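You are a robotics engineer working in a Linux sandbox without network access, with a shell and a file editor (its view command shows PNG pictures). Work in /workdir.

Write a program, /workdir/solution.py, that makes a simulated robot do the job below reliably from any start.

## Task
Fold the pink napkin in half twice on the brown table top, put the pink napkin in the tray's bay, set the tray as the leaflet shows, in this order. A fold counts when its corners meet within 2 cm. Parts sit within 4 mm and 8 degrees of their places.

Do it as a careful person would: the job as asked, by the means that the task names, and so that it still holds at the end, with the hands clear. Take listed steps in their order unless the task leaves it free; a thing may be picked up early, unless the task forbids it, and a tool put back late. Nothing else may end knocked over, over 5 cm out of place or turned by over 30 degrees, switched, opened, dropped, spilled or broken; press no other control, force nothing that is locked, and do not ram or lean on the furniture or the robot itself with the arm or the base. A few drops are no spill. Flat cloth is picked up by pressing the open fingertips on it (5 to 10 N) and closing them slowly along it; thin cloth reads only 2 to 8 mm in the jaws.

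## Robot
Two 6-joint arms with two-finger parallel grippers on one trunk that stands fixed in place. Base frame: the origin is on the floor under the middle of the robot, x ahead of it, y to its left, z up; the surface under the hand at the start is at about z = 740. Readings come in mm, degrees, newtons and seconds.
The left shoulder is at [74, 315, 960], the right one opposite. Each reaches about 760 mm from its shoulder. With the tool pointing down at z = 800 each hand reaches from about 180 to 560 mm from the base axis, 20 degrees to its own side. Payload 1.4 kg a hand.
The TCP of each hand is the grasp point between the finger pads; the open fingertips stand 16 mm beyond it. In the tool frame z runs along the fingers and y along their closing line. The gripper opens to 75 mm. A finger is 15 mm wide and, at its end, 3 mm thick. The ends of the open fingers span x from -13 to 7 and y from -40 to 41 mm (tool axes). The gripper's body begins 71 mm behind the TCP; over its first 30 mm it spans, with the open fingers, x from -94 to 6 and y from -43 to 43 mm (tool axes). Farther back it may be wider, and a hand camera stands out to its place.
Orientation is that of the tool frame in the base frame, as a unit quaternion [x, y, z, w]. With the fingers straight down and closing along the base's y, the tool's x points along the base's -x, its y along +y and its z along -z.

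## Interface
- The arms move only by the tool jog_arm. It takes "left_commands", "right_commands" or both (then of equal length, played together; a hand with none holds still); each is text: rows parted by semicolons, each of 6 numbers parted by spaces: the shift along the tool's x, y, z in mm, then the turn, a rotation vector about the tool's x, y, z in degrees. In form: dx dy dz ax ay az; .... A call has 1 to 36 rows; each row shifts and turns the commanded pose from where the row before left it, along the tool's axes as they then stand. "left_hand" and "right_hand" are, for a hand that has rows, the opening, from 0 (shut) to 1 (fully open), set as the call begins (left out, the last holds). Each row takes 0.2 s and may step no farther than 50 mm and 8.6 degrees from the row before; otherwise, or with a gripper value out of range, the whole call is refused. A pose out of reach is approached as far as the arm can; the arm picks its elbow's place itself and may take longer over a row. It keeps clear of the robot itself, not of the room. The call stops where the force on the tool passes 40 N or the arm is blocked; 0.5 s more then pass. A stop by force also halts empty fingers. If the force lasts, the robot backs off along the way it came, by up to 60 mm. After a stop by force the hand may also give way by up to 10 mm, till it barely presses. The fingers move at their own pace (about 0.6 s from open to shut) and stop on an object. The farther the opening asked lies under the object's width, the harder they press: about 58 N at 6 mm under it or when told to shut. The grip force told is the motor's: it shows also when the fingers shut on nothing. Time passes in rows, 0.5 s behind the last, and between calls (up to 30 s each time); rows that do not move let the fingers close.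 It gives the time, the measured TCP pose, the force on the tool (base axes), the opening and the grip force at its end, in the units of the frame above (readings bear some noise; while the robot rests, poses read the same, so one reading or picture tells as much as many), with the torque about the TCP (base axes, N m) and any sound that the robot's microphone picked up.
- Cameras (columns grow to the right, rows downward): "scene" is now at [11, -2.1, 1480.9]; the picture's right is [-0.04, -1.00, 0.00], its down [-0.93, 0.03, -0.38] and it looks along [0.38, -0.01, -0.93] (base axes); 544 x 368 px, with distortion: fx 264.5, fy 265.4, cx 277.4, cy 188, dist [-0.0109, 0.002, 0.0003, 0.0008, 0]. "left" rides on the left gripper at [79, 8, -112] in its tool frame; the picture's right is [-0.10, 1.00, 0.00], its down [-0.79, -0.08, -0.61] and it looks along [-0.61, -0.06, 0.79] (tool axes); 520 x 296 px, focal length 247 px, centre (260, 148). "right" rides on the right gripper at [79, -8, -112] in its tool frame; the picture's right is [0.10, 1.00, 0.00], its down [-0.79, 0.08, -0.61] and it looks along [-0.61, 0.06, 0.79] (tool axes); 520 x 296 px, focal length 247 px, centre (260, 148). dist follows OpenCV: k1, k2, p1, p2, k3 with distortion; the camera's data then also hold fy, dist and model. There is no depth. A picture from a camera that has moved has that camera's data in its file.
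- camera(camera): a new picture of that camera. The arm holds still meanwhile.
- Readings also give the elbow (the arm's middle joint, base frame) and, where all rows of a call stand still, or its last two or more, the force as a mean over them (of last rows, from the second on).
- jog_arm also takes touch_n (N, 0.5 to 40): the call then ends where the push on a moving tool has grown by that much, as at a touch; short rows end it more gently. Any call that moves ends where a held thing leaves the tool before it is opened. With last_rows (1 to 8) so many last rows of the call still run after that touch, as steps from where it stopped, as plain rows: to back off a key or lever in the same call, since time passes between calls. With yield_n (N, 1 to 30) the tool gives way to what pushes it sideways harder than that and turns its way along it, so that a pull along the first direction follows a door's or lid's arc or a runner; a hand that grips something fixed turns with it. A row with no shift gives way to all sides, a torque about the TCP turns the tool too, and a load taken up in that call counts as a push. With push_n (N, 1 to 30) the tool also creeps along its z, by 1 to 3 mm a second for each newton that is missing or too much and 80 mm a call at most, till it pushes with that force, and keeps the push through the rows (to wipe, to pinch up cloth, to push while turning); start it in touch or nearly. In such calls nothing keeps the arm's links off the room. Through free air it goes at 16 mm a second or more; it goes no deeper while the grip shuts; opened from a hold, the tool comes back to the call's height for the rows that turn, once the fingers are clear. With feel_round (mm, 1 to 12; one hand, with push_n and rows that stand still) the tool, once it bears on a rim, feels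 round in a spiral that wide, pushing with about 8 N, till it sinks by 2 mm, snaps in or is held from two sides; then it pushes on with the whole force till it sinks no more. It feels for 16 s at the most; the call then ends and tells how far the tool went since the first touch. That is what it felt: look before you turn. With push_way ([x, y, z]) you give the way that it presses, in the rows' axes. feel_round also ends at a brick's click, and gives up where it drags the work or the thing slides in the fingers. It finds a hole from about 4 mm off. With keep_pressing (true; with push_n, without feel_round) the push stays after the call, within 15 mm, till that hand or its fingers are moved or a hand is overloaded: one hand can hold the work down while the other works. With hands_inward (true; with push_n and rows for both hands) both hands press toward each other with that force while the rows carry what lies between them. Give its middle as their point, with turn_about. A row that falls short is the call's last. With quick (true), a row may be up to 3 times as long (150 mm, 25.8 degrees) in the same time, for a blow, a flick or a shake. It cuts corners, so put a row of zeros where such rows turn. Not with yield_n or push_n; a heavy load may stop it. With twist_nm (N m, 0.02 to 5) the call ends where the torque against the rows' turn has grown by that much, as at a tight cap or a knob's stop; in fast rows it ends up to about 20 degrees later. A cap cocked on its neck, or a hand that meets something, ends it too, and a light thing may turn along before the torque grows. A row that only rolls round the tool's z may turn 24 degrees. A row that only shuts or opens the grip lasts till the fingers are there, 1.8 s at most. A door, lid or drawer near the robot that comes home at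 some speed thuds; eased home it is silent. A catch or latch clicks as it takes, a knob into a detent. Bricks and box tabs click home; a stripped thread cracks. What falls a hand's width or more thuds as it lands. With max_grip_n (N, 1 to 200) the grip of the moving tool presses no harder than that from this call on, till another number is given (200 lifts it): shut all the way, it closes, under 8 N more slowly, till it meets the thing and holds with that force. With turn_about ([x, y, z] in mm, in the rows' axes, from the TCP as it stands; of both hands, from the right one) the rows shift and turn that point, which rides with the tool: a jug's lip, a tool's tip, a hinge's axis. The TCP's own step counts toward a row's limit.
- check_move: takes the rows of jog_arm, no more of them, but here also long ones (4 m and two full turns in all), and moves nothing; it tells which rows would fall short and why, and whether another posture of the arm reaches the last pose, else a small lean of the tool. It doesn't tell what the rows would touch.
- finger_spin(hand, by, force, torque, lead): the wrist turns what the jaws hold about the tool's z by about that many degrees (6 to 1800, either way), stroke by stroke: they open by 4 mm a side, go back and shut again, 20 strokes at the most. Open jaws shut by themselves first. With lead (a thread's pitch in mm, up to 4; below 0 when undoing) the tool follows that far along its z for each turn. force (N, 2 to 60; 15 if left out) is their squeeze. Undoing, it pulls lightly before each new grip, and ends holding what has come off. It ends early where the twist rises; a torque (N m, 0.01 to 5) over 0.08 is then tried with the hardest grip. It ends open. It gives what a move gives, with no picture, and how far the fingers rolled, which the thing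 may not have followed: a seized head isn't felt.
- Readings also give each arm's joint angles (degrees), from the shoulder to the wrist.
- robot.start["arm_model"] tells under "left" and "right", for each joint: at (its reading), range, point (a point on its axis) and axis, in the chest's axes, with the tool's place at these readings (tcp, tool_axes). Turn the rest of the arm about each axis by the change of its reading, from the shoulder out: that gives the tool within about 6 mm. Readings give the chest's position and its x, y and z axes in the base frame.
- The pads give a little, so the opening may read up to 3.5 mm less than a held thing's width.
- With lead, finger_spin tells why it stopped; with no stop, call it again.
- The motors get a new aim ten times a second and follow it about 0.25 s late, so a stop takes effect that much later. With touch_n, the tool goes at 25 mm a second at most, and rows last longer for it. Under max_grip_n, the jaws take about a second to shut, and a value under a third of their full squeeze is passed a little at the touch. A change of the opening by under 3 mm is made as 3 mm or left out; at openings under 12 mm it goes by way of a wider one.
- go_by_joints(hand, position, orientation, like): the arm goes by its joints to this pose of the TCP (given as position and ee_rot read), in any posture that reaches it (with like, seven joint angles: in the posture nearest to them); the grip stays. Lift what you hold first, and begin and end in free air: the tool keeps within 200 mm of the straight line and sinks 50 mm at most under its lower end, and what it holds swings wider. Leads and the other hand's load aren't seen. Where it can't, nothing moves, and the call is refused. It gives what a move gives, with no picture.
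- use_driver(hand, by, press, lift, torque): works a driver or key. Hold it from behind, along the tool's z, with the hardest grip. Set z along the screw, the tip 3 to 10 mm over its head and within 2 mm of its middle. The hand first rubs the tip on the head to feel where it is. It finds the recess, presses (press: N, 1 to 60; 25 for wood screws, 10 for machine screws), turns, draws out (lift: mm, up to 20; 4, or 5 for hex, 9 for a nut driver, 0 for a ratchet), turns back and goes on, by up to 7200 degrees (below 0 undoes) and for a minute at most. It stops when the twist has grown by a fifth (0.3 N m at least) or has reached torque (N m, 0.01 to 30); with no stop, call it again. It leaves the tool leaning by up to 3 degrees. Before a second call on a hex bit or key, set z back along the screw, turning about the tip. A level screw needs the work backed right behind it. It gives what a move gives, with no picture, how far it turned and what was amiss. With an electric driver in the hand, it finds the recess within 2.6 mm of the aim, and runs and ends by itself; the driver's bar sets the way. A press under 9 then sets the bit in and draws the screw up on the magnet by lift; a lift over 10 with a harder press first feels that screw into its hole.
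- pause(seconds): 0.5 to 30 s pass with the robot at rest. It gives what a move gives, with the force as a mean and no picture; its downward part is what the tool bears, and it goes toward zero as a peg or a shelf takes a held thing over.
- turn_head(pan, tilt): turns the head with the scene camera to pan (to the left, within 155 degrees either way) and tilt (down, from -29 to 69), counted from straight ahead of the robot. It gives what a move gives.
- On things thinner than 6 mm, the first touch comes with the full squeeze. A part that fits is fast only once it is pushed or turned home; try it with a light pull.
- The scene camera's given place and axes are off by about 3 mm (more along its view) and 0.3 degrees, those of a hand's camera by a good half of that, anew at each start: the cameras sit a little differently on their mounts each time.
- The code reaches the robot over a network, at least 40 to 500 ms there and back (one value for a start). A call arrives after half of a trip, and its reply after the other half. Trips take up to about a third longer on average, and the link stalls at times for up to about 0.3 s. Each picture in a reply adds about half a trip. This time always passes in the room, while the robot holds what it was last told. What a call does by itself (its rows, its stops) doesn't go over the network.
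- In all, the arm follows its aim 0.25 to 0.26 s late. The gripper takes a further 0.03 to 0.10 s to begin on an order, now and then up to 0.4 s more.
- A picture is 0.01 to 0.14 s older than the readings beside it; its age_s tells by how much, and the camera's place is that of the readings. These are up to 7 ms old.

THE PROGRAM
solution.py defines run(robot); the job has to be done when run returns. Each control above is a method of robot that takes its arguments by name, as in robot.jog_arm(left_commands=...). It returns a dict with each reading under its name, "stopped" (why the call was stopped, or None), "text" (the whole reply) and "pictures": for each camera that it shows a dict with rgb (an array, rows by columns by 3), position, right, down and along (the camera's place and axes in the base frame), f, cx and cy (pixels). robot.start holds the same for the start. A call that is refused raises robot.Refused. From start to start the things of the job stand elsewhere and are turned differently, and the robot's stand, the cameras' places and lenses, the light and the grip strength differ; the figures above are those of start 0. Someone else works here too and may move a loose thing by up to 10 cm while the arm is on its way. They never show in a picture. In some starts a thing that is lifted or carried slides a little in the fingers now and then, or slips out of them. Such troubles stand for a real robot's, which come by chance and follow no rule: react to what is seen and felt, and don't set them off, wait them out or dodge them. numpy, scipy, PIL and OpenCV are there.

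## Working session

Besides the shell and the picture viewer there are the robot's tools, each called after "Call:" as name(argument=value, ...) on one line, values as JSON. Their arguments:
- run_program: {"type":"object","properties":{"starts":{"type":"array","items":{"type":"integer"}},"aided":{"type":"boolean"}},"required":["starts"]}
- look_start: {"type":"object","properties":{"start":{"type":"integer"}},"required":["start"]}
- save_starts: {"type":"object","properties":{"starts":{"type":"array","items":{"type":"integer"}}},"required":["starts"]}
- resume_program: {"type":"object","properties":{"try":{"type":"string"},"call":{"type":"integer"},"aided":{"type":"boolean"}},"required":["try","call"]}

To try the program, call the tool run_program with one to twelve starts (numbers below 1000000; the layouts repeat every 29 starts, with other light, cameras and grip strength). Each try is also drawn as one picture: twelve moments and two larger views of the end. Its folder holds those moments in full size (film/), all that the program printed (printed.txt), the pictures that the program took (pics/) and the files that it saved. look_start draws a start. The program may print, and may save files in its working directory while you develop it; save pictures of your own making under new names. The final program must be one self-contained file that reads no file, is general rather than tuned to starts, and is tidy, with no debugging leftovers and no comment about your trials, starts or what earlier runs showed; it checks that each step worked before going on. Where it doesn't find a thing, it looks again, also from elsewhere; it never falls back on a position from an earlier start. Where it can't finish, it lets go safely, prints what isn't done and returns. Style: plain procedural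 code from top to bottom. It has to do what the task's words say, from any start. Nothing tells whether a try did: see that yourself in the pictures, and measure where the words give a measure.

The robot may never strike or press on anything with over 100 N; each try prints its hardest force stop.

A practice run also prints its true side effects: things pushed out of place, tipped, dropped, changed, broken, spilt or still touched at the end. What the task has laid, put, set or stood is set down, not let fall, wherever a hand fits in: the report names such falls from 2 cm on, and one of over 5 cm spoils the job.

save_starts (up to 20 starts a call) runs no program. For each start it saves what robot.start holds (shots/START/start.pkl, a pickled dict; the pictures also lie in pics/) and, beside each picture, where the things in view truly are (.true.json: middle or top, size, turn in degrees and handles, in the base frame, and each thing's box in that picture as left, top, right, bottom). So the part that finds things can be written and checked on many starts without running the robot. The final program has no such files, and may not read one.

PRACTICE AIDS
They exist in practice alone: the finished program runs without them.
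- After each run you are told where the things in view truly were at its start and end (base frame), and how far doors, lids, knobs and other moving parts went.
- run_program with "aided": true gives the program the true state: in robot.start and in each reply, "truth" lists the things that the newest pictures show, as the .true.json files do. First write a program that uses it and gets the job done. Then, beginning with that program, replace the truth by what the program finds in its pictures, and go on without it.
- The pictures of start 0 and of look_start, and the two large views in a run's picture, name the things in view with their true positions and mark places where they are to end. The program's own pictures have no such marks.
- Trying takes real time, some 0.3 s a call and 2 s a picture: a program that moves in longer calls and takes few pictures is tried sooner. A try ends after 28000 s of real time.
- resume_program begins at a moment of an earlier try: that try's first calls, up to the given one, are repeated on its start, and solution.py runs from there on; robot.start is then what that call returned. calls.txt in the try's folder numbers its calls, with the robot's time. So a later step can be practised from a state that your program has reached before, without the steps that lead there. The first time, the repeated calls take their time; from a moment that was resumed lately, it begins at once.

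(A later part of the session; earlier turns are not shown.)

View /tmp/m.png

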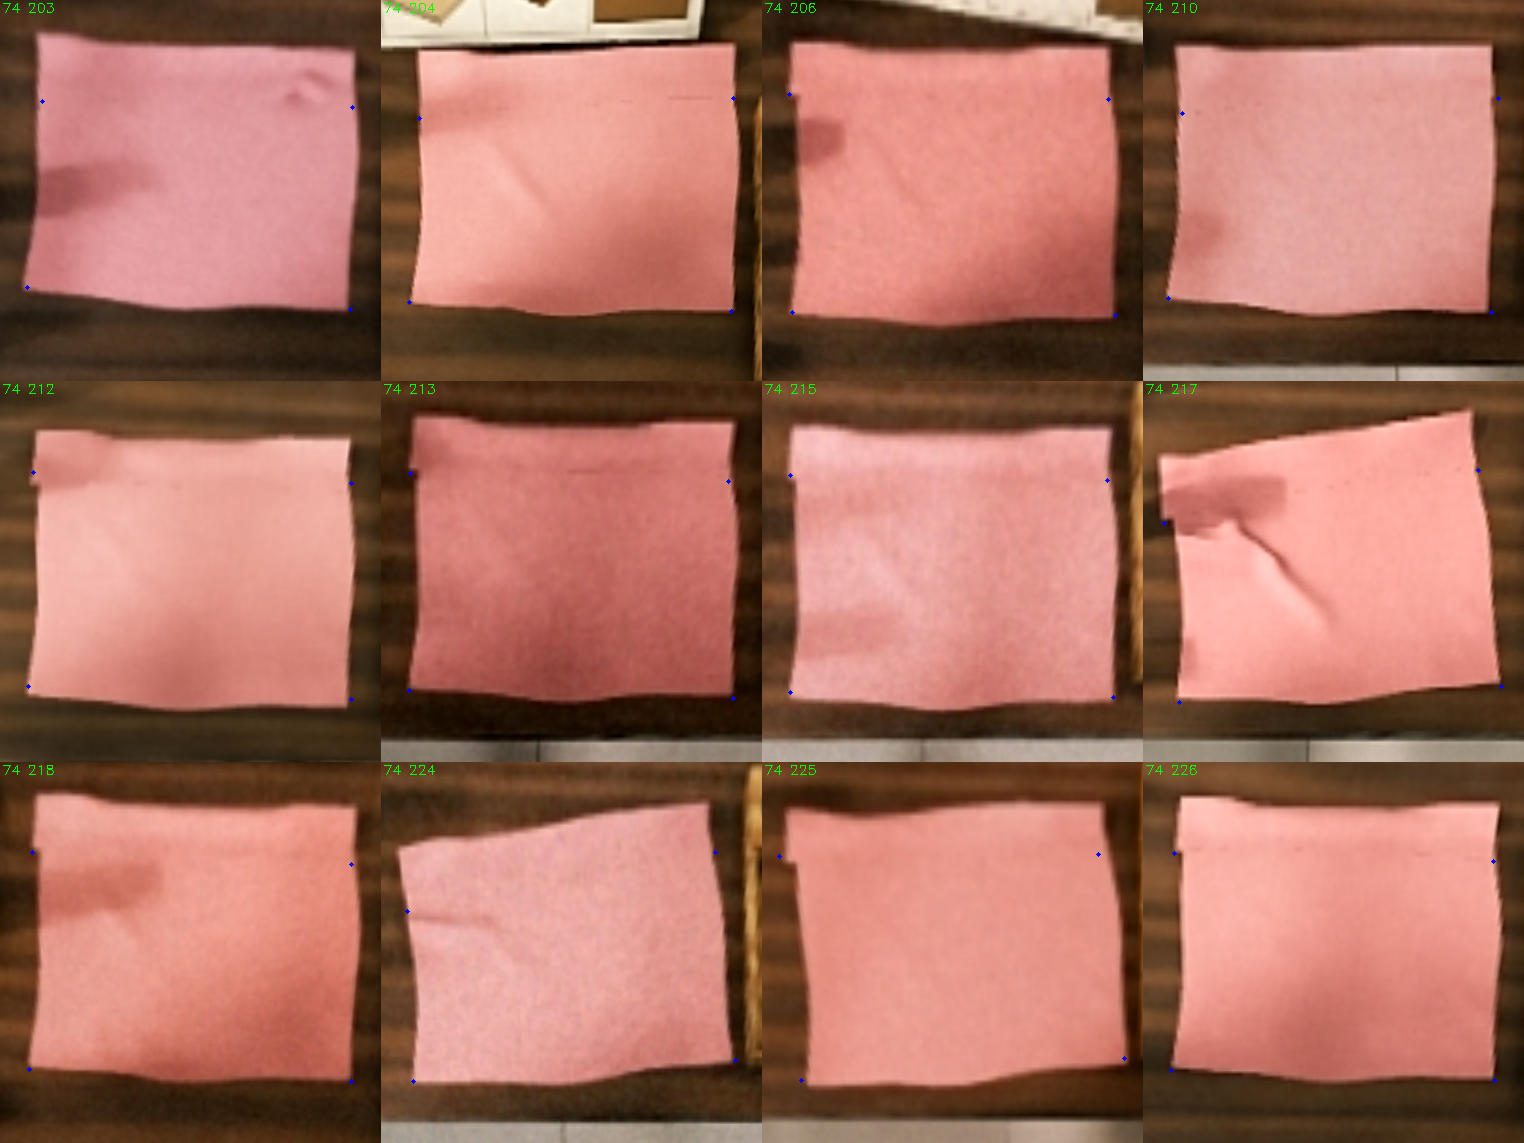

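```bash
cd /workdir/runs; for d in 069* 070*; do echo "== $d"; sed -n '/CHECKPOINT 3/,/CHECKPOINT 4/p' $d/dbg.txt | grep -E "NAP3|slide|again|scooped|pinched|there|MISHAP" | sed 's/^#[0-9]* t[0-9]* //; s/c0 \[[^]]*\]//; s/z \[[^]]*\]//; s/\] \[[^]]*\]$/]/' | tr -s ' ' | cut -c1-90 | head -8; done
```

```text
== 069_start0
NAP3 x [0 7 3 0] y [ 0 -22 -18 -8] MAX 23.1 top 31.0 [13.7, 24.1]
 slide [ 0.5 2.6 -0.2]
 slide [-0.4 0.3 -0.3]
scooped x [ 0 9 10 0] y [ 0 -5 -21 -8] MAX 27.1 top 33.0 [0.0, 2.2]
 slide [-4.5 -1. -2.6]
 slide [-0.5 -0.7 -0.5]
scooped x [ 0 4 13 -1] y [ 0 -10 -37 -5] MAX 39.3 top 44.0 [0.0, 2.9]
there x [0 1 7 0] y [ 0 -11 -35 4] MAX 39.8 top 50.0 [0.0, 2.9]
== 069_start12
NAP3 x [ 0 8 13 7] y [ 0 -52 -54 -5] MAX 61.3 top 39.0 [13.8, 24.2]
 slide [-1.6 0.9 0. ]
scooped x [ 0 -8 0 6] y [ 0 -13 -13 -5] MAX 20.7 top 38.0 [0.0, 3.5]
 slide [-5.9 0.5 -2.3]
 slide [-0.4 1.4 0. ]
scooped x [ 0 -6 6 7] y [ 0 -18 -22 -6] MAX 24.5 top 52.0 [0.0, 2.5]
there x [ 0 -9 7 6] y [ 0 -23 -41 -4] MAX 41.6 top 66.0 [0.0, 2.5]
== 069_start146
NAP3 x [ 0 9 12 -3] y [ 0 -4 -10 -7] MAX 15.7 top 29.0 [13.8, 24.0]
 slide [ 0.9 -0.6 0. ]
MISHAP stopped in row 4 (right hand): the held thing left the tool; the commanded pose is 
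 slide [ 1.1 -1.1 -2.2]
 slide [-0.8 0.3 0. ]
scooped x [ 0 10 13 -3] y [ 0 -4 -10 -7] MAX 16.4 top 32.0 [0.0, 3.8]
 slide [-0.2 0.7 -2.9]
 slide [-1. 0.2 -1.8]
== 069_start148
NAP3 x [ 0 -1 -1 0] y [ 0 -3 -6 -6] MAX 6.4 top 30.0 [13.9, 24.1]
 slide [-1.3 1.3 -3. ]
 slide [-0.9 0.3 -2.1]
scooped x [ 0 -2 -1 0] y [ 0 -3 -6 -7] MAX 7.1 top 46.0 [0.0, 2.9]
 slide [ 4. 2. -0.1]
 slide [-1.8 0.1 -0.1]
scooped x [0 2 7 0] y [ 0 -9 -17 -7] MAX 18.4 top 42.0 [0.0, 2.3]
there x [ 0 -4 -1 3] y [ 0 -15 -22 1] MAX 23.4 top 49.0 [0.0, 2.3]
== 069_start150
NAP3 x [ 0 10 12 -3] y [ 0 -4 -8 -6] MAX 15.1 top 27.0 [13.8, 24.0]
 slide [ 0.4 0.6 -0.9]
scooped x [ 0 14 17 -2] y [ 0 -8 -16 -6] MAX 23.4 top 34.0 [0.0, 2.9]
 slide [ 1.6 -0.4 0. ]
scooped x [ 0 15 17 -1] y [ 0 -13 -30 -5] MAX 34.5 top 39.0 [0.0, 7.0]
there x [ 0 13 21 -2] y [ 0 -13 -33 -3] MAX 39.1 top 41.0 [0.0, 6.7]
== 069_start155
NAP3 x [ 0 -8 -10 -4] y [ 0 -9 -13 -3] MAX 26.6 top 33.0 [13.7, 24.1]
 slide [-3.9 -0.7 -2.3]
 slide [-2.2 -1.2 -1.3]
 slide [-2. 0.7 0. ]
scooped x [ 0 -13 -12 -3] y [ 0 -7 -7 -4] MAX 15.1 top 32.0 [0.0, 1.9]
 slide [ 2.8 3.4 -1.2]
 slide [ 0.7 0.7 -0.5]
scooped x [ 0 -10 -4 -3] y [ 0 -16 -17 -5] MAX 18.9 top 31.0 [0.0, 2.2]
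== 069_start160
NAP3 c3 [142 -26 -10] c1 [ 19 -22 -9] c2-c1 [ 247 -126 -1] top 31.0 [14.5, 23.8]
 slide [-2.7 2.4 0. ]
 slide [-2.9 -0.4 0. ]
 slide [-1.8 0.1 0. ]
scooped c3 [141 -25 -10] c1 [ 18 -21 -9] c2-c1 [ 245 -136 -1] top 37.0 [0.0, 1.7]
 slide [ 3.3 2.2 -1.6]
 slide [ 1.1 0.8 -1.2]
scooped c3 [135 -38 -10] c1 [ 18 -23 -9] c2-c1 [ 230 -193 -1] top 35.0 [0.0, 1.7]
== 069_start164
NAP3 x [ 0 -1 -1 -1] y [ 0 -8 -12 -6] MAX 13.9 top 29.0 [14.0, 24.1]
 slide [ 1. -0.1 -0.2]
scooped x [ 0 -1 -1 0] y [ 0 -8 -11 -6] MAX 12.6 top 27.0 [0.0, 4.0]
 slide [-0.6 0.3 -0.6]
scooped x [ 0 -1 -1 -1] y [ 0 -8 -11 -6] MAX 11.7 top 31.0 [0.0, 9.7]
there x [ 0 -3 -2 0] y [ 0 -16 -20 -5] MAX 20.1 top 46.0 [0.0, 9.7]
== 069_start18
NAP3 x [ 0 14 20 3] y [ 0 -72 -76 -16] MAX 83.4 top 41.0 [13.9, 24.1]
 slide [-0.2 -0.3 -2.2]
scooped x [ 0 -1 16 3] y [ 0 -62 -64 -16] MAX 73.3 top 36.0 [0.0, 1.9]
 slide [-4.9 0.5 -4.6]
 slide [-3. 0.5 -1.6]
 slide [-3. -0.6 -1.3]
 slide [-2.7 -0.5 -1. ]
scooped x [ 0 0 16 3] y [ 0 -51 -51 -17] MAX 54.4 top 34.0 [0.0, 1.9]
== 069_start2
NAP3 x [0 3 2 1] y [ 0 -47 -47 -6] MAX 57.5 top 36.0 [13.8, 24.0]
 slide [-2.8 1.9 0. ]
 slide [ 0.4 -4. -0.7]
 slide [ 0.1 -0.2 -0.7]
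scooped x [ 0 -5 4 0] y [ 0 -29 -36 -6] MAX 41.4 top 49.0 [0.0, 2.0]
 slide [1.1 1.8 0. ]
scooped x [ 0 -4 7 1] y [ 0 -31 -44 -6] MAX 47.3 top 51.0 [0.0, 5.5]
there x [ 0 -8 11 -1] y [ 0 -26 -43 0] MAX 45.4 top 63.0 [0.0, 5.4]
== 069_start20
NAP3 x [ 0 1 -1 0] y [ 0 -19 -19 -5] MAX 22.0 top 35.0 [13.8, 24.0]
 slide [0.5 3.6 0. ]
 slide [0.7 0.3 0. ]
scooped x [ 0 -4 4 0] y [ 0 -4 -23 -5] MAX 23.4 top 41.0 [0.0, 2.8]
 slide [-0.3 2.4 -1.6]
 slide [-0.3 1.3 -0.1]
scooped x [ 0 -4 13 1] y [ 0 -5 -31 -6] MAX 33.6 top 43.0 [0.0, 2.8]
there x [ 0 -4 15 1] y [ 0 -4 -34 -1] MAX 37.2 top 49.0 [0.0, 2.8]
== 069_start4
NAP3 x [0 5 7 1] y [ 0 -18 -17 -6] MAX 18.7 top 26.0 [13.9, 24.1]
 slide [-0.5 0.9 0. ]
scooped x [ 0 10 6 1] y [ 0 -22 -19 -6] MAX 24.2 top 29.0 [0.0, 2.4]
 slide [-1.1 2. 0. ]
scooped x [ 0 10 8 1] y [ 0 -27 -24 -6] MAX 28.8 top 32.0 [0.0, 2.7]
there x [ 0 11 12 -1] y [ 0 -31 -31 1] MAX 35.1 top 47.0 [0.0, 2.4]
== 070_start180
NAP3 x [ 0 -12 -7 1] y [ 0 -6 -5 -8] MAX 13.6 top 27.0 [13.9, 24.1]
 slide [ 0.4 1.3 -0.5]
 again 1.7
 slide [-1.3 1.2 -2.1]
 slide [-0.2 0.3 -1.4]
scooped x [ 0 -11 -8 0] y [ 0 -6 -2 -8] MAX 12.6 top 35.0 [0.0, 1.6]
there x [ 0 -15 -9 2] y [ 0 -13 -38 -9] MAX 43.4 top 50.0 [0.0, 1.6]
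== 070_start181
NAP3 x [ 0 20 24 1] y [ 0 -18 -22 -8] MAX 32.6 top 40.0 [14.0, 24.0]
 slide [-1.9 1.1 -1.2]
 again 2.8
 slide [-5. -2.4 -5.5]
 slide [ 0.2 -0.5 0. ]
scooped x [ 0 22 25 1] y [ 0 -20 -24 -8] MAX 34.7 top 38.0 [0.0, 2.5]
there x [ 0 29 32 1] y [ 0 -30 -32 -9] MAX 45.3 top 38.0 [0.0, 2.5]
== 070_start182
NAP3 x [0 6 5 2] y [ 0 -1 -4 -5] MAX 6.5 top 38.0 [13.9, 24.1]
 slide [ 0.1 -0.3 -0.8]
MISHAP stopped in row 4 (right hand): the held thing left the tool; the commanded pose is 
 slide [-0.2 2. 0. ]
scooped x [0 7 6 2] y [ 0 -1 -2 -4] MAX 7.1 top 38.0 [0.0, 3.3]
there x [0 9 9 2] y [ 0 -4 -6 -1] MAX 10.9 top 48.0 [0.0, 3.1]
== 070_start183
== 070_start185
NAP3 x [ 0 0 -2 -1] y [ 0 -3 -6 -7] MAX 7.1 top 26.0 [13.9, 23.9]
 slide [0.8 2.9 0. ]
 slide [0.4 0.9 0. ]
scooped x [ 0 0 -2 -1] y [ 0 -3 -5 -8] MAX 8.1 top 30.0 [0.0, 3.6]
there x [0 1 1 0] y [ 0 -8 -12 -6] MAX 12.1 top 38.0 [0.0, 3.6]
== 070_start187
NAP3 x [ 0 0 1 -3] y [ 0 8 4 -6] MAX 14.5 top 23.0 [13.8, 24.1]
 slide [-0.2 2.3 0. ]
scooped x [ 0 1 3 -3] y [ 0 8 3 -7] MAX 15.7 top 30.0 [0.0, 3.3]
there x [ 0 0 2 -3] y [ 0 3 -6 -5] MAX 9.2 top 42.0 [0.0, 2.5]
== 070_start188
NAP3 x [ 0 8 18 -35] y [ 0 20 -4 7] MAX 54.1 top 20.0 [13.8, 24.0]
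 slide [-0.7 -0.8 -0.8]
scooped x [ 0 9 18 -36] y [ 0 21 -3 8] MAX 55.1 top 36.0 [0.0, 3.8]
there x [ 0 0 0 -29] y [ 0 20 4 17] MAX 36.0 top 68.0 [0.0, 2.7]
== 070_start190
NAP3 x [ 0 -6 -3 2] y [ 0 0 -4 -6] MAX 10.0 top 27.0 [13.8, 24.1]
 slide [-0.4 -0.4 0. ]
 again 2.6
 slide [1.4 3.3 0. ]
 slide [-1. -0.1 0. ]
scooped x [ 0 -6 -3 3] y [ 0 -1 -4 -6] MAX 10.3 top 35.0 [0.0, 2.6]
there x [ 0 -1 12 1] y [ 0 -4 -20 -5] MAX 23.4 top 48.0 [0.0, 2.6]
== 070_start191
NAP3 x [ 0 -8 2 3] y [ 0 2 4 -6] MAX 13.7 top 36.0 [13.8, 24.0]
 slide [ 0.5 -0.4 -0.2]
 again 2.6
 slide [-0.1 -1. -0.5]
scooped x [ 0 -7 2 2] y [ 0 2 5 -5] MAX 11.6 top 42.0 [0.0, 2.6]
there x [ 0 -2 4 0] y [ 0 -5 1 -2] MAX 8.5 top 63.0 [0.0, 2.6]
== 070_start195
NAP3 x [ 0 6 21 3] y [ 0 -11 -24 -15] MAX 42.4 top 32.0 [13.9, 23.9]
 slide [-0.6 1.4 -0.2]
scooped x [ 0 2 18 2] y [ 0 20 -11 -14] MAX 34.9 top 26.0 [0.0, 5.0]
there x [ 0 2 14 -1] y [ 0 20 -11 -1] MAX 33.2 top 45.0 [0.0, 4.9]
== 070_start196
NAP3 x [ 0 -3 17 2] y [ 0 -19 -16 -12] MAX 31.5 top 35.0 [14.2, 24.0]
 slide [-1. 4.4 -0. ]
 slide [-0.5 1.7 -0. ]
 again 3.0
 slide [-2. 2.9 -0.9]
 slide [-0.3 0.9 -1.6]
scooped x [ 0 -13 17 1] y [ 0 0 -10 -13] MAX 31.6 top 35.0 [0.0, 3.2]
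there x [ 0 -9 21 -5] y [ 0 -19 -27 6] MAX 42.0 top 46.0 [0.0, 3.2]
== 070_start197
```

```bash
cd /workdir/dev; ls; wc -l src/*; cat build.sh; cat exp.sh; cat x42.py
```

```text
a.py
b.py
boxcal.py
build.sh
cal.pkl
cal.py
cal2.py
data.py
devwrap.py
e1.py
e2.py
e3.py
e4.py
e5.py
e6.py
e7.py
ef.py
exp.sh
flips.pkl
g_left.png
g_right.png
head.py
ins.sh
kin.py
kin0.py
lg.py
lib.py
m.png
mont.py
none.py
off.py
old_40_napkin.py
ortho.py
params.py
partsdev.py
pick.py
see.sh
src
src_065
src_066
src_068
src_069
src_070
st.py
t.py
t10.py
t11.py
t12.py
t13.py
t14.py
t2.py
t20.py
t21.py
t22.py
t23.py
t24.py
t25.py
t26.py
t27.py
t28.py
t29.py
t3.py
t4.py
t40.py
t41.py
t42.py
t43.py
t44.py
t45.py
t46.py
t47.py
t48.py
t49.py
t5.py
t50.py
t51.py
t52.py
t53.py
t54.py
t54b.py
t55.py
t56.py
t57.py
t58.py
t59.py
t6.py
t60.py
t61.py
t62.py
t63.py
t7.py
t8.py
t9.py
t_cal.py
t_cal2.py
t_gap.py
t_k.py
t_k2.py
tab.py
x1.py
x10.py
x10h.py
x11.py
x12.py
x13.py
x14.py
x15.py
x16.py
x16h.py
x17.py
x18.py
x19.py
x2.py
x20.py
x21.py
x21h.py
x22h.py
x23h.py
x24.py
x25.py
x26.py
x27.py
x3.py
x30.py
x31.py
x32.py
x33.py
x4.py
x40.py
x41.py
x42.py
x5.py
x6.py
x7.py
x8.py
x9.py
   296 src/10_core.py
   209 src/20_plan.py
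   195 src/30_vision.py
   123 src/34_find.py
   110 src/36_things.py
   196 src/38_survey.py
   445 src/40_napkin.py
   484 src/50_parts.py
   122 src/60_main.py
  2180 total
#!/bin/bash
# build.sh            -> final
# [CK="glob of checkpoints"] build.sh dev [exp]  -> with the logging wrapper (and an experiment)
cd /workdir/dev
cat src/*.py > lib.py
if [ "$1" = dev ]; then shift
  { cat lib.py; echo "CK=["; if [ -n "$CK" ]; then (cd ../runs; for f in $CK; do echo "'$(base64 -w0 $f)',"; done); fi; echo "]"; cat devwrap.py "$@"; } > ../solution.py
else grep -v '# DEV$' lib.py > ../solution.py; fi
python3 -m py_compile ../solution.py
#!/bin/bash
# exp.sh "ck glob" script "python lines"
cd /workdir/dev; echo "$3" > params.py; CK="$1" ./build.sh dev $2 params.py
_put=put_napkin_in_bay
def put_napkin_in_bay():
    global BITE
    BITE=(20,56) if layout0[0] in (0,3,9,12,15,22) else (14,44)
    dbg('BITE',BITE);_put()
layout0=[0];_ready=get_ready
def get_ready():
    _ready();layout0[0]=layout()
```

```bash
cd /workdir/dev; cat src/10_core.py src/20_plan.py
```

```text
"""Fold the napkin twice, lay it in the tray's bay, then set the tray as the leaflet shows.

Lengths are in mm and angles in degrees. A pose is a 4 x 4 matrix in the base frame.
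"""
from itertools import product
from types import SimpleNamespace as Record

import cv2
import numpy as np
from numpy.linalg import inv, norm
from scipy.ndimage import gaussian_filter1d, map_coordinates, maximum_filter1d
from scipy.optimize import least_squares
from scipy.spatial.transform import Rotation

TABLE = 740.0
SIDE = {'left': 1, 'right': -1}
OTHER = {'left': 'right', 'right': 'left'}
X, Y, Z = 0, 1, 2
UP = np.array([0.0, 0.0, 1.0])
JAWS = 75.0
FINGERTIP = np.array([0.0, 0.0, 16.0])
CAMERA = np.array([79.0, 0.0, -112.0])
JOINT_STIFFNESS = np.array([1.4, 1.4, 1.4, 0.19, 0.19, 0.19])  # N m a degree
JOINT_RANGE = np.array([[-148, 173], [-88, 118], [22, 175], [-88, 88], [2, 178], [-118, 118]])

ARM = {}
WORLD = Record(things=[], wood={}, bay_top=20.0, surveyed=False, turns=0)


class Mishap(Exception):
    """A step has gone wrong."""


class Crowded(Mishap):
    """A step cannot be planned for lack of room."""


# ---------------------------------------------------------------- poses

def shift(by):
    by = np.asarray(by, float)
    pose = np.zeros(by.shape[:-1] + (4, 4)) + np.eye(4)
    pose[..., :3, 3] = by
    return pose


def turn(axis, angle):
    angle = np.radians(angle)
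    i, j = (axis + 1) % 3, (axis + 2) % 3
    pose = np.zeros(np.shape(angle) + (4, 4)) + np.eye(4)
    pose[..., i, i] = pose[..., j, j] = np.cos(angle)
    pose[..., j, i] = np.sin(angle)
    pose[..., i, j] = -np.sin(angle)
    return pose


def step_pose(step):
    """The pose of a shift and a rotation vector."""
    pose = shift(step[..., :3])
    pose[..., :3, :3] = Rotation.from_rotvec(np.radians(step[..., 3:])).as_matrix()
    return pose


def pose_step(pose):
    return np.r_[pose[:3, 3], np.degrees(Rotation.from_matrix(pose[:3, :3]).as_rotvec())]


def tool_pose(point, yaw, pitch, roll=0.0):
    """Fingers down, then swung forward by pitch toward the heading yaw."""
    return shift(point) @ turn(Z, yaw) @ turn(Y, 180 - np.asarray(pitch)) @ turn(Z, roll)


def place_of(pose):
    return pose[..., :3, 3]


def carried(pose, points):
    return points @ np.swapaxes(pose[..., :3, :3], -1, -2) + pose[..., None, :3, 3]


def raised(pose, height):
    return shift(height * UP) @ pose


def heading(vector):
    return np.degrees(np.arctan2(vector[..., 1], vector[..., 0]))


def level(angle):
    angle = np.radians(angle)
    return np.stack([np.cos(angle), np.sin(angle), 0 * angle], -1)


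def unit(vector):
    return vector / (norm(vector, axis=-1, keepdims=True) + 1e-9)


def line(start, end, pace=28.0, count=None):
    """Poses from start (left out) to end, pace mm or a fifth as many degrees apart."""
    step = pose_step(inv(start) @ end)
    count = count or int(max(norm(step[:3]), 5 * norm(step[3:])) / pace) + 1
    return start @ step_pose(np.outer(np.arange(1, count + 1) / count, step))


def lines(poses, pace=28.0):
    return np.concatenate([line(a, b, pace) for a, b in zip(poses, poses[1:])])


# ---------------------------------------------------------------- kinematics

def root(hand):
    return np.array([60.0, 300.0 * SIDE[hand], 960.0])


def chain(hand, joints):
    """Poses of elbow, wrist, knuckle and tool."""
    side, q = SIDE[hand], np.moveaxis(joints, -1, 0)
    shoulder = shift(root(hand)) @ turn(Z, -side * q[0]) @ shift([20, 0, 0])
    elbow = shoulder @ turn(Y, q[1]) @ shift([0, 0, 264])
    wrist = elbow @ turn(Y, q[2] - 90) @ shift([245, 0, 60])
    knuckle = wrist @ turn(Y, q[3]) @ shift([74, 0, 0])
    flange = knuckle @ turn(Z, side * (q[4] - 90)) @ turn(X, -side * q[5])
    return elbow, wrist, knuckle, flange @ shift([166.3, 0, -44]) @ turn(Y, 90)


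def joints_for(hand, pose):
    """Joint angles of a tool pose; out of reach, the elbow's angle leaves its range."""
    side = SIDE[hand]
    knuckle = place_of(pose @ shift([-44, 0, -166.3])) - root(hand)
    yaw = heading(knuckle)
    flange = turn(Z, -yaw) @ pose @ turn(Y, -90)
    swing = np.degrees(np.arcsin(np.clip(flange[..., 1, 0], -1, 1)))
    dip = np.arctan2(-flange[..., 2, 0], flange[..., 0, 0])
    roll = np.degrees(np.arctan2(-flange[..., 1, 2], flange[..., 1, 1]))
    out = norm(knuckle[..., :2], axis=-1) - 20 - 74 * np.cos(dip)
    up = knuckle[..., 2] + 74 * np.sin(dip)
    upper, fore, span = 264.0, np.hypot(245, 60), np.hypot(out, up)
    lift = np.arccos(np.clip((upper ** 2 + span ** 2 - fore ** 2) / (2 * upper * span), -1, 1))
    bend = np.arccos(np.clip((span ** 2 - upper ** 2 - fore ** 2) / (2 * upper * fore), -1, 1))
    shoulder = np.degrees(np.arctan2(out, up) - lift)
    elbow = np.degrees(bend + np.arctan2(60, 245))
    wrist = np.degrees(dip) - shoulder - elbow + 90
    return np.stack([-side * yaw, shoulder, elbow, wrist, 90 + side * swing, -side * roll], -1)


def motor_angles(hand, pose):
    """What the motors read when the tool truly has this pose."""
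    errors = ARM[hand].errors
    return joints_for(hand, shift(-errors[6:9]) @ pose) - errors[:6]


def true_pose(hand, joints, errors):
    return shift(errors[6:9]) @ chain(hand, joints + errors[:6])[-1]


def leeway(hand, pose):
    """The least angle that a joint has left to its limit."""
    joints = motor_angles(hand, pose)
    return np.minimum(joints - JOINT_RANGE[:, 0], JOINT_RANGE[:, 1] - joints).min(-1)


def bearing(hand, point):
    return heading(np.asarray(point) - root(hand))


def tool(hand):
    return true_pose(hand, ARM[hand].joints, ARM[hand].errors)


# ---------------------------------------------------------------- motion

def start_arms(reply):
    """errors: joint offsets, shift of the arm's root and shift of its camera on the mount.

    goal is the pose last wanted, and aim the pose commanded for it. The joints trail that by sag,
    and by play against their way. push is the force that the hand is to exert.
    """
    for hand in SIDE:
        ARM[hand] = Record(errors=np.zeros(12), sag=np.zeros(6), way=np.zeros(6), push=np.zeros(3),
                           load=None, play=np.array([0.25, 0.7, 0.5, 0.45, 0.45, 0.3]))
    take_readings(reply)
    for hand, arm in ARM.items():
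        arm.aim = arm.goal = chain(hand, arm.joints)[-1]


def take_readings(reply):
    for hand, arm in ARM.items():
        pose = shift(reply[hand + '_position'])
        pose[:3, :3] = Rotation.from_quat(reply[hand + '_ee_rot']).as_matrix()
        arm.joints = joints_for(hand, pose)
        arm.width = reply[hand + '_gripper_width']
        arm.squeeze = reply[hand + '_grasp_force']
        arm.force = np.array(reply[hand + '_ft_force'])
    return reply


def jog(rows, **options):
    for hand, steps in rows.items():
        options[hand + '_commands'] = ';'.join(' '.join('%.3f' % v for v in row) for row in steps)
    return take_readings(WORLD.robot.jog_arm(**options))


def lead_for(hand, joints, force):
    """How far the soft joints must be led for the load's foot or the fingertips to push with this force."""
    end = ARM[hand].load.pose if ARM[hand].load else shift(FINGERTIP)
    places = place_of(chain(hand, joints + 0.01 * np.eye(7, 6))[-1] @ end)
    return (places[:6] - places[6]) @ force / np.radians(10) / JOINT_STIFFNESS


def rows_for(hand, poses, onward):
    """Rows that take the tool through these poses, leading each joint by what it trails.

    The way of each joint counts from where it is or, going onward, from its last goal.
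    """
    arm, rows = ARM[hand], []
    before = motor_angles(hand, arm.goal) if onward else arm.joints
    arm.goal = poses[-1]
    for joints in motor_angles(hand, poses):
        arm.way = np.where(abs(joints - before) > 0.03, np.sign(joints - before), arm.way)
        lead = arm.sag + arm.play * arm.way + lead_for(hand, joints, arm.push)
        step = pose_step(inv(arm.aim) @ chain(hand, joints + lead)[-1])
        step = (step / max(1, norm(step[:3]) / 49, norm(step[3:]) / 8.4)).round(3)
        arm.aim = arm.aim @ step_pose(step)
        rows.append(step)
        before = joints
    return rows


def follow(paths, free=True, onward=False, **options):
    """Play a path for each hand. In free air, learn how far the joints trail."""
    count = max(len(path) for path in paths.values()) + 1
    paths = {hand: np.array(path)[np.minimum(np.arange(count), len(path) - 1)]
             for hand, path in paths.items()}
    for part in np.array_split(np.arange(count), (count + 35) // 36):
        reply = jog({hand: rows_for(hand, path[part], onward) for hand, path in paths.items()}, **options)
        short = 'out of reach' in reply['text']
        for hand in paths:
            arm = ARM[hand]
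            if reply['stopped']:
                arm.aim = chain(hand, arm.joints)[-1]
            elif short:
                dbg('SHORT', [l for l in reply['text'].split('\n') if 'out of reach' in l])  # DEV
                renew_aim(hand)
        for arm in ARM.values():
            if arm.load and not holds_load(arm):
                raise Mishap('the %s has slipped out' % arm.load.kind)
        if reply['stopped'] and (free or 'left the tool' in reply['stopped']):
            raise Mishap(reply['stopped'])
        if reply['stopped'] or short:
            return False
    for hand, path in paths.items():
        arm = ARM[hand]
        miss = np.clip(motor_angles(hand, path[-1]) - arm.joints, -2, 2) * free
        arm.sag = np.clip(arm.sag + 0.8 * miss, -5, 5)
        arm.play = np.clip(arm.play + 0.2 * np.clip(miss, -0.5, 0.5) * arm.way, 0.1, 1.3)
    return True


def holds_load(arm):
    return arm.width > max(1.5, 0.4 * arm.load.width)


def settle(goals, within=1.0):
    """Correct the hands until they read their goals."""
    for _ in range(4):
        misses = {hand: pose_step(inv(goal) @ tool(hand)) for hand, goal in goals.items()}
        off = {hand: [goals[hand]] for hand, miss in misses.items()
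               if max(norm(miss[:3]), 2.5 * norm(miss[3:])) > within}
        if not off or not follow(off):
            return


def glide(hand, goal, pace=28.0, within=None, **options):
    """Go straight to a pose."""
    done = follow({hand: line(tool(hand), goal, pace)}, **options)
    if done and within:
        settle({hand: goal}, within)
    return done


def open_to(hand, width, rows=3, **options):
    jog({hand: np.zeros((rows, 6))}, **{hand + '_hand': float(np.clip(width / JAWS, 0, 1))}, **options)


def renew_aim(hand):
    """Calls that press or stop change the commanded pose; set it anew, in free air."""
    arm = ARM[hand]
    aim = chain(hand, arm.joints)[-1]
    try:
        take_readings(WORLD.robot.go_by_joints(
            hand=hand, position=place_of(aim).tolist(), like=np.insert(arm.joints, 2, 0).tolist(),
            orientation=Rotation.from_matrix(aim[:3, :3]).as_quat().tolist()))
    except WORLD.robot.Refused:
        return
    arm.aim, arm.sag = aim, np.zeros(6)


# ---------------------------------------------------------------- shapes and free space

# The round things as (height, radius) from the foot up.
PROFILE = {
    'flute': [(0, 19), (20, 19), (65, 22.5), (85, 22.5), (118, 20.5)],
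    'sleeve': [(0, 30.3), (44, 30.3)],
    'bottle': [(0, 26), (95, 26), (130, 15.5), (146, 12.7), (168, 12.3), (171, 13.6), (184, 13.6)],
    'vase': [(0, 16), (48, 16), (70, 7.7), (84, 9.2)],
    'rose': [(0, 2.7), (100, 2.7), (108, 16.5), (116, 11)],
    'block': [(0, 39), (43, 39)],
}
# A finger's sections as (z, least x, thickness) in the tool frame.
FINGER = np.array([(16, -9, 3), (4, -17, 4.5), (-8, -27, 7), (-20, -40, 11), (-32, -55, 16),
                   (-44, -74, 22), (-56, -88, 24), (-68, -88, 24)], float)
# Middles of the balls that make up the wrist, in the knuckle's frame.
KNUCKLE = np.array([(-37, 0, 0), (-37, 0, 45), (0, 0, 35), (0, 0, 60)], float)
TABLE_HALF = np.array([370.0, 640.0])
# In the tray's frame, whose origin lies on the table under its middle.
TRAY_HALF, TRAY_FLOOR = np.array([140.0, 132.0]), 8.0
RAIL_FRONT, RAIL_TOP = 63.7, 28.0
HOLE_X = 101.9
HOLES = {'left flute': (102.0, 19.7), 'sleeve': (32.0, 30.7), 'vase': (-39.05, 16.73),
         'right flute': (-102.0, 19.7)}


def height_of(kind):
    return PROFILE[kind][-1][0]


def radius_at(kind, height):
    return np.interp(height, *np.transpose(PROFILE[kind]))


def finger_points(width, side):
    return np.array([(x, side * (width / 2 + out), z) for z, least, thick in FINGER
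                     for x in np.linspace(least, 6, int((6 - least) / 16) + 2)
                     for out in (0, thick)])


def hand_balls(width):
    """The gripper with its camera as balls (x, y, z, radius) in the tool frame."""
    balls = [(*point, 0) for side in (1, -1) for point in finger_points(width, side)]
    balls += [(x, y, -76, 14) for x in (-80, -56, -32, -8) for y in (-32, -11, 11, 32)]
    balls += [(-44, 0, z, 34) for z in (-105, -135)] + [(-44, 0, -166, 45)]
    balls += [(x, 0, -132, 9) for x in (0, 20, 40, 60)]
    balls += [(x, y, z, 11) for x, z in ((77, -127), (94, -114), (98, -120), (82, -133))
              for y in (-20, 0, 20)]
    return np.array(balls, float)


def load_balls(load):
    """What the hand holds as balls in the tool frame."""
    heights = np.linspace(0, height_of(load.kind), int(height_of(load.kind) / 20) + 2)
    points = [radius_at(load.kind, z) * level(angle) + z * UP
              for z in heights for angle in range(0, 360, 36)]
    return np.c_[carried(load.pose, np.array(points)), np.zeros(len(points))]


def gap_to_thing(thing, points):
    local = (points - place_of(thing.pose)) @ thing.pose[:3, :3]
    along = local[..., 2]
    aside = np.hypot(local[..., 0], local[..., 1]) - radius_at(thing.kind, along)
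    beyond = np.maximum(-along, along - height_of(thing.kind))
    return np.where((aside > 0) & (beyond > 0), np.hypot(aside, beyond), np.maximum(aside, beyond))


def gap_to_box(pose, low, high, points):
    local = (points - place_of(pose)) @ pose[:3, :3]
    return np.maximum(low - local, local - high).max(-1)


def gap_to_edge(points):
    """How far points lie within the table's top."""
    return (TABLE_HALF - abs(points[..., :2] - WORLD.table[:2])).min(-1)


def ground_at(points):
    """How high over the table a thing rests at these points."""
    local = carried(inv(WORLD.tray), points)
    on_tray = (abs(local[..., :2]) < TRAY_HALF).all(-1)
    return on_tray * np.where(local[..., 0] > RAIL_FRONT, RAIL_TOP, WORLD.bay_top / 2)


def gap_to_fittings(points):
    """Distance to the robot's base plate, the leaflet and the tray."""
    gaps = [gap_to_box(np.eye(4), [-200, -430, 850], [160, 430, 872], points),
            gap_to_box(WORLD.leaflet @ turn(Y, 36), [0, -215, -20], [200, 215, 335], points),
            gap_to_box(WORLD.tray, [*-TRAY_HALF, -9], [RAIL_FRONT, TRAY_HALF[1], WORLD.bay_top], points),
            gap_to_box(WORLD.tray, [RAIL_FRONT, -TRAY_HALF[1], -9], [*TRAY_HALF, RAIL_TOP], points)]
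    return np.min(gaps, 0)


def body_points(hand, poses, width, load=None):
    """Middles and radii of the balls that make up hand, load and forearm at each pose."""
    balls = hand_balls(width)
    if load is not None:
        balls = np.vstack([balls, load_balls(load)])
    elbow, wrist, knuckle, _ = chain(hand, joints_for(hand, poses))
    forearm = np.stack([place_of(wrist + share * (elbow - wrist)) for share in (0, 0.2, 0.4, 0.7)], -2)
    links = [carried(poses, balls[:, :3]), forearm, carried(knuckle, KNUCKLE)]
    return np.concatenate(links, -2), np.r_[balls[:, 3], np.full(4 + len(KNUCKLE), 43)]


def gap_between(first, second):
    """The least distance between two sets of balls."""
    (points, radii), (others, other_radii) = ((p[..., r > 0, :], r[r > 0]) for p, r in (first, second))
    spans = norm(points[..., :, None, :] - others[..., None, :, :], axis=-1)
    return (spans - radii[:, None] - other_radii).min((-1, -2))


def clearance(hand, poses, width=JAWS, load=None, but=(), table=0.0, fittings=0.0, other=None, slack=2):
    """Room around the arm at each pose. The table and the fittings count as that much farther.

    The other hand stands where it is, or at the poses given.
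    """
    points, radii = body_points(hand, poses, width, load)
    gaps = [points[..., 2] - TABLE + table, gap_to_fittings(points) + fittings]
    gaps += [gap_to_thing(thing, points) for thing in WORLD.things
             if not any(thing is one for one in but)]
    room = (np.min(gaps, 0) - radii).min(-1)
    elbow = place_of(chain(hand, joints_for(hand, poses))[0])
    upper_arm = root(hand) + np.array([[0, -60], [0, 0], [0.2, 0], [0.4, 0], [0.6, 0]]) @ np.stack([elbow - root(hand), 0 * elbow + UP], -2)
    room = np.minimum(room, gap_between((points[..., :-8, :], radii[:-8]), (upper_arm, np.full(5, 58))))
    other = tool(OTHER[hand]) if other is None else other
    if norm(place_of(poses) - place_of(other), axis=-1).min(initial=999) < 500:
        room = np.minimum(room, gap_between((points, radii), body_points(OTHER[hand], other, width)))
    return np.where(leeway(hand, poses) > slack, room, -99)


def route(hand, goal, room):
    """The shortest way, keeping low with a load, that leaves this much room."""
    arm, start = ARM[hand], tool(hand)
    ends = place_of(np.array([start, goal]))
    end_room = clearance(hand, np.array([start, goal]), arm.width, arm.load, table=12, slack=-99)
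    end_room = np.maximum(end_room, [-40, -8]) - 2
    rng, slack = np.random.default_rng(len(WORLD.things)), min(2, leeway(hand, start) - 1)
    ways = [(0, [start, goal])]
    # Half way there, as the crow flies or as the joints go: the wrist may have to turn the long way round.
    middles = line(start, goal, count=2)[0], chain(hand, (joints_for(hand, start) + joints_for(hand, goal)) / 2)[-1]
    for spread in rng.uniform(0, 1, 1500):
        top = ends[:, 2].min() + rng.uniform(0, 300) * spread ** 0.5
        way = [start]
        for share, pose in zip((0, 0.5, 1), (start, middles[rng.integers(2)], goal)):
            point = place_of(pose) + rng.normal(0, (130 if share == 0.5 else 35) * spread, 3)
            point[2] = max(top, place_of(pose)[2])
            if arm.load is None and share != 0.5:
                pose = pose @ turn(Y, rng.normal(0, 25 * spread)) @ turn(Z, rng.normal(0, 25 * spread))
            way.append(shift(point - place_of(pose)) @ pose)
        way.append(goal)
        length = norm(np.diff(place_of(np.array(way)), axis=0), axis=1).sum()
        ways.append((length + 150 * spread + (4 * (top - ends[:, 2].min()) if arm.load else 0), way))
    for _, way in sorted(ways, key=lambda entry: entry[0]):
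        if leeway(hand, np.array(way[1:])).min() < slack:
            continue
        path = lines(way, 16)
        from_ends = norm(place_of(path)[:, None] - ends, axis=-1)
        need = end_room + 0.12 * from_ends + np.clip(-10 - end_room, 0, 0.4 * from_ends)
        need = np.minimum(room, need.min(1))
        if all((clearance(hand, path[k::4], arm.width, arm.load, table=12, slack=slack) >= need[k::4]).all()
               for k in range(min(4, len(path)))):
            return way
    return None


def travel(hand, goal, within=None, rooms=(25, 15, 8, 2), **options):
    """Go to a pose around all that stands on the table, if there is a way."""
    for room in rooms:
        way = route(hand, goal, room)
        if way:
            follow({hand: lines(way, 18 if ARM[hand].load else 32)}, **options)
            if within:
                settle({hand: goal}, within)
            return True
    return False


def reach_for(hand, goal, within=2.0, **options):
    if not travel(hand, goal, within, **options):
        raise Mishap('the %s hand finds no way' % hand)


def parking_pose(hand):
    return tool_pose([230, 480 * SIDE[hand], 1020], 45 * SIDE[hand], 20)


def park(hand):
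    """Take the hand up and out of the head camera's view."""
    if norm(place_of(tool(hand) - parking_pose(hand))) > 30:
        reach_for(hand, parking_pose(hand), None, rooms=(25, 15, 8, 0, -8))
        renew_aim(hand)


def park_both():
    for hand in sorted(SIDE, key=lambda hand: -tool(hand)[2, 3]):
        park(hand)


def rise_from_start():
    """Before anything is known: straight up, then aside, high above the table."""
    ways = {}
    for hand in SIDE:
        start = tool(hand)
        high = tool_pose([*place_of(start)[:2], 1025], bearing(hand, place_of(start)) / 2, 20)
        ways[hand] = lines([start, high, parking_pose(hand)])
    follow(ways, left_hand=1.0, right_hand=1.0)
    for hand in SIDE:
        renew_aim(hand)
```

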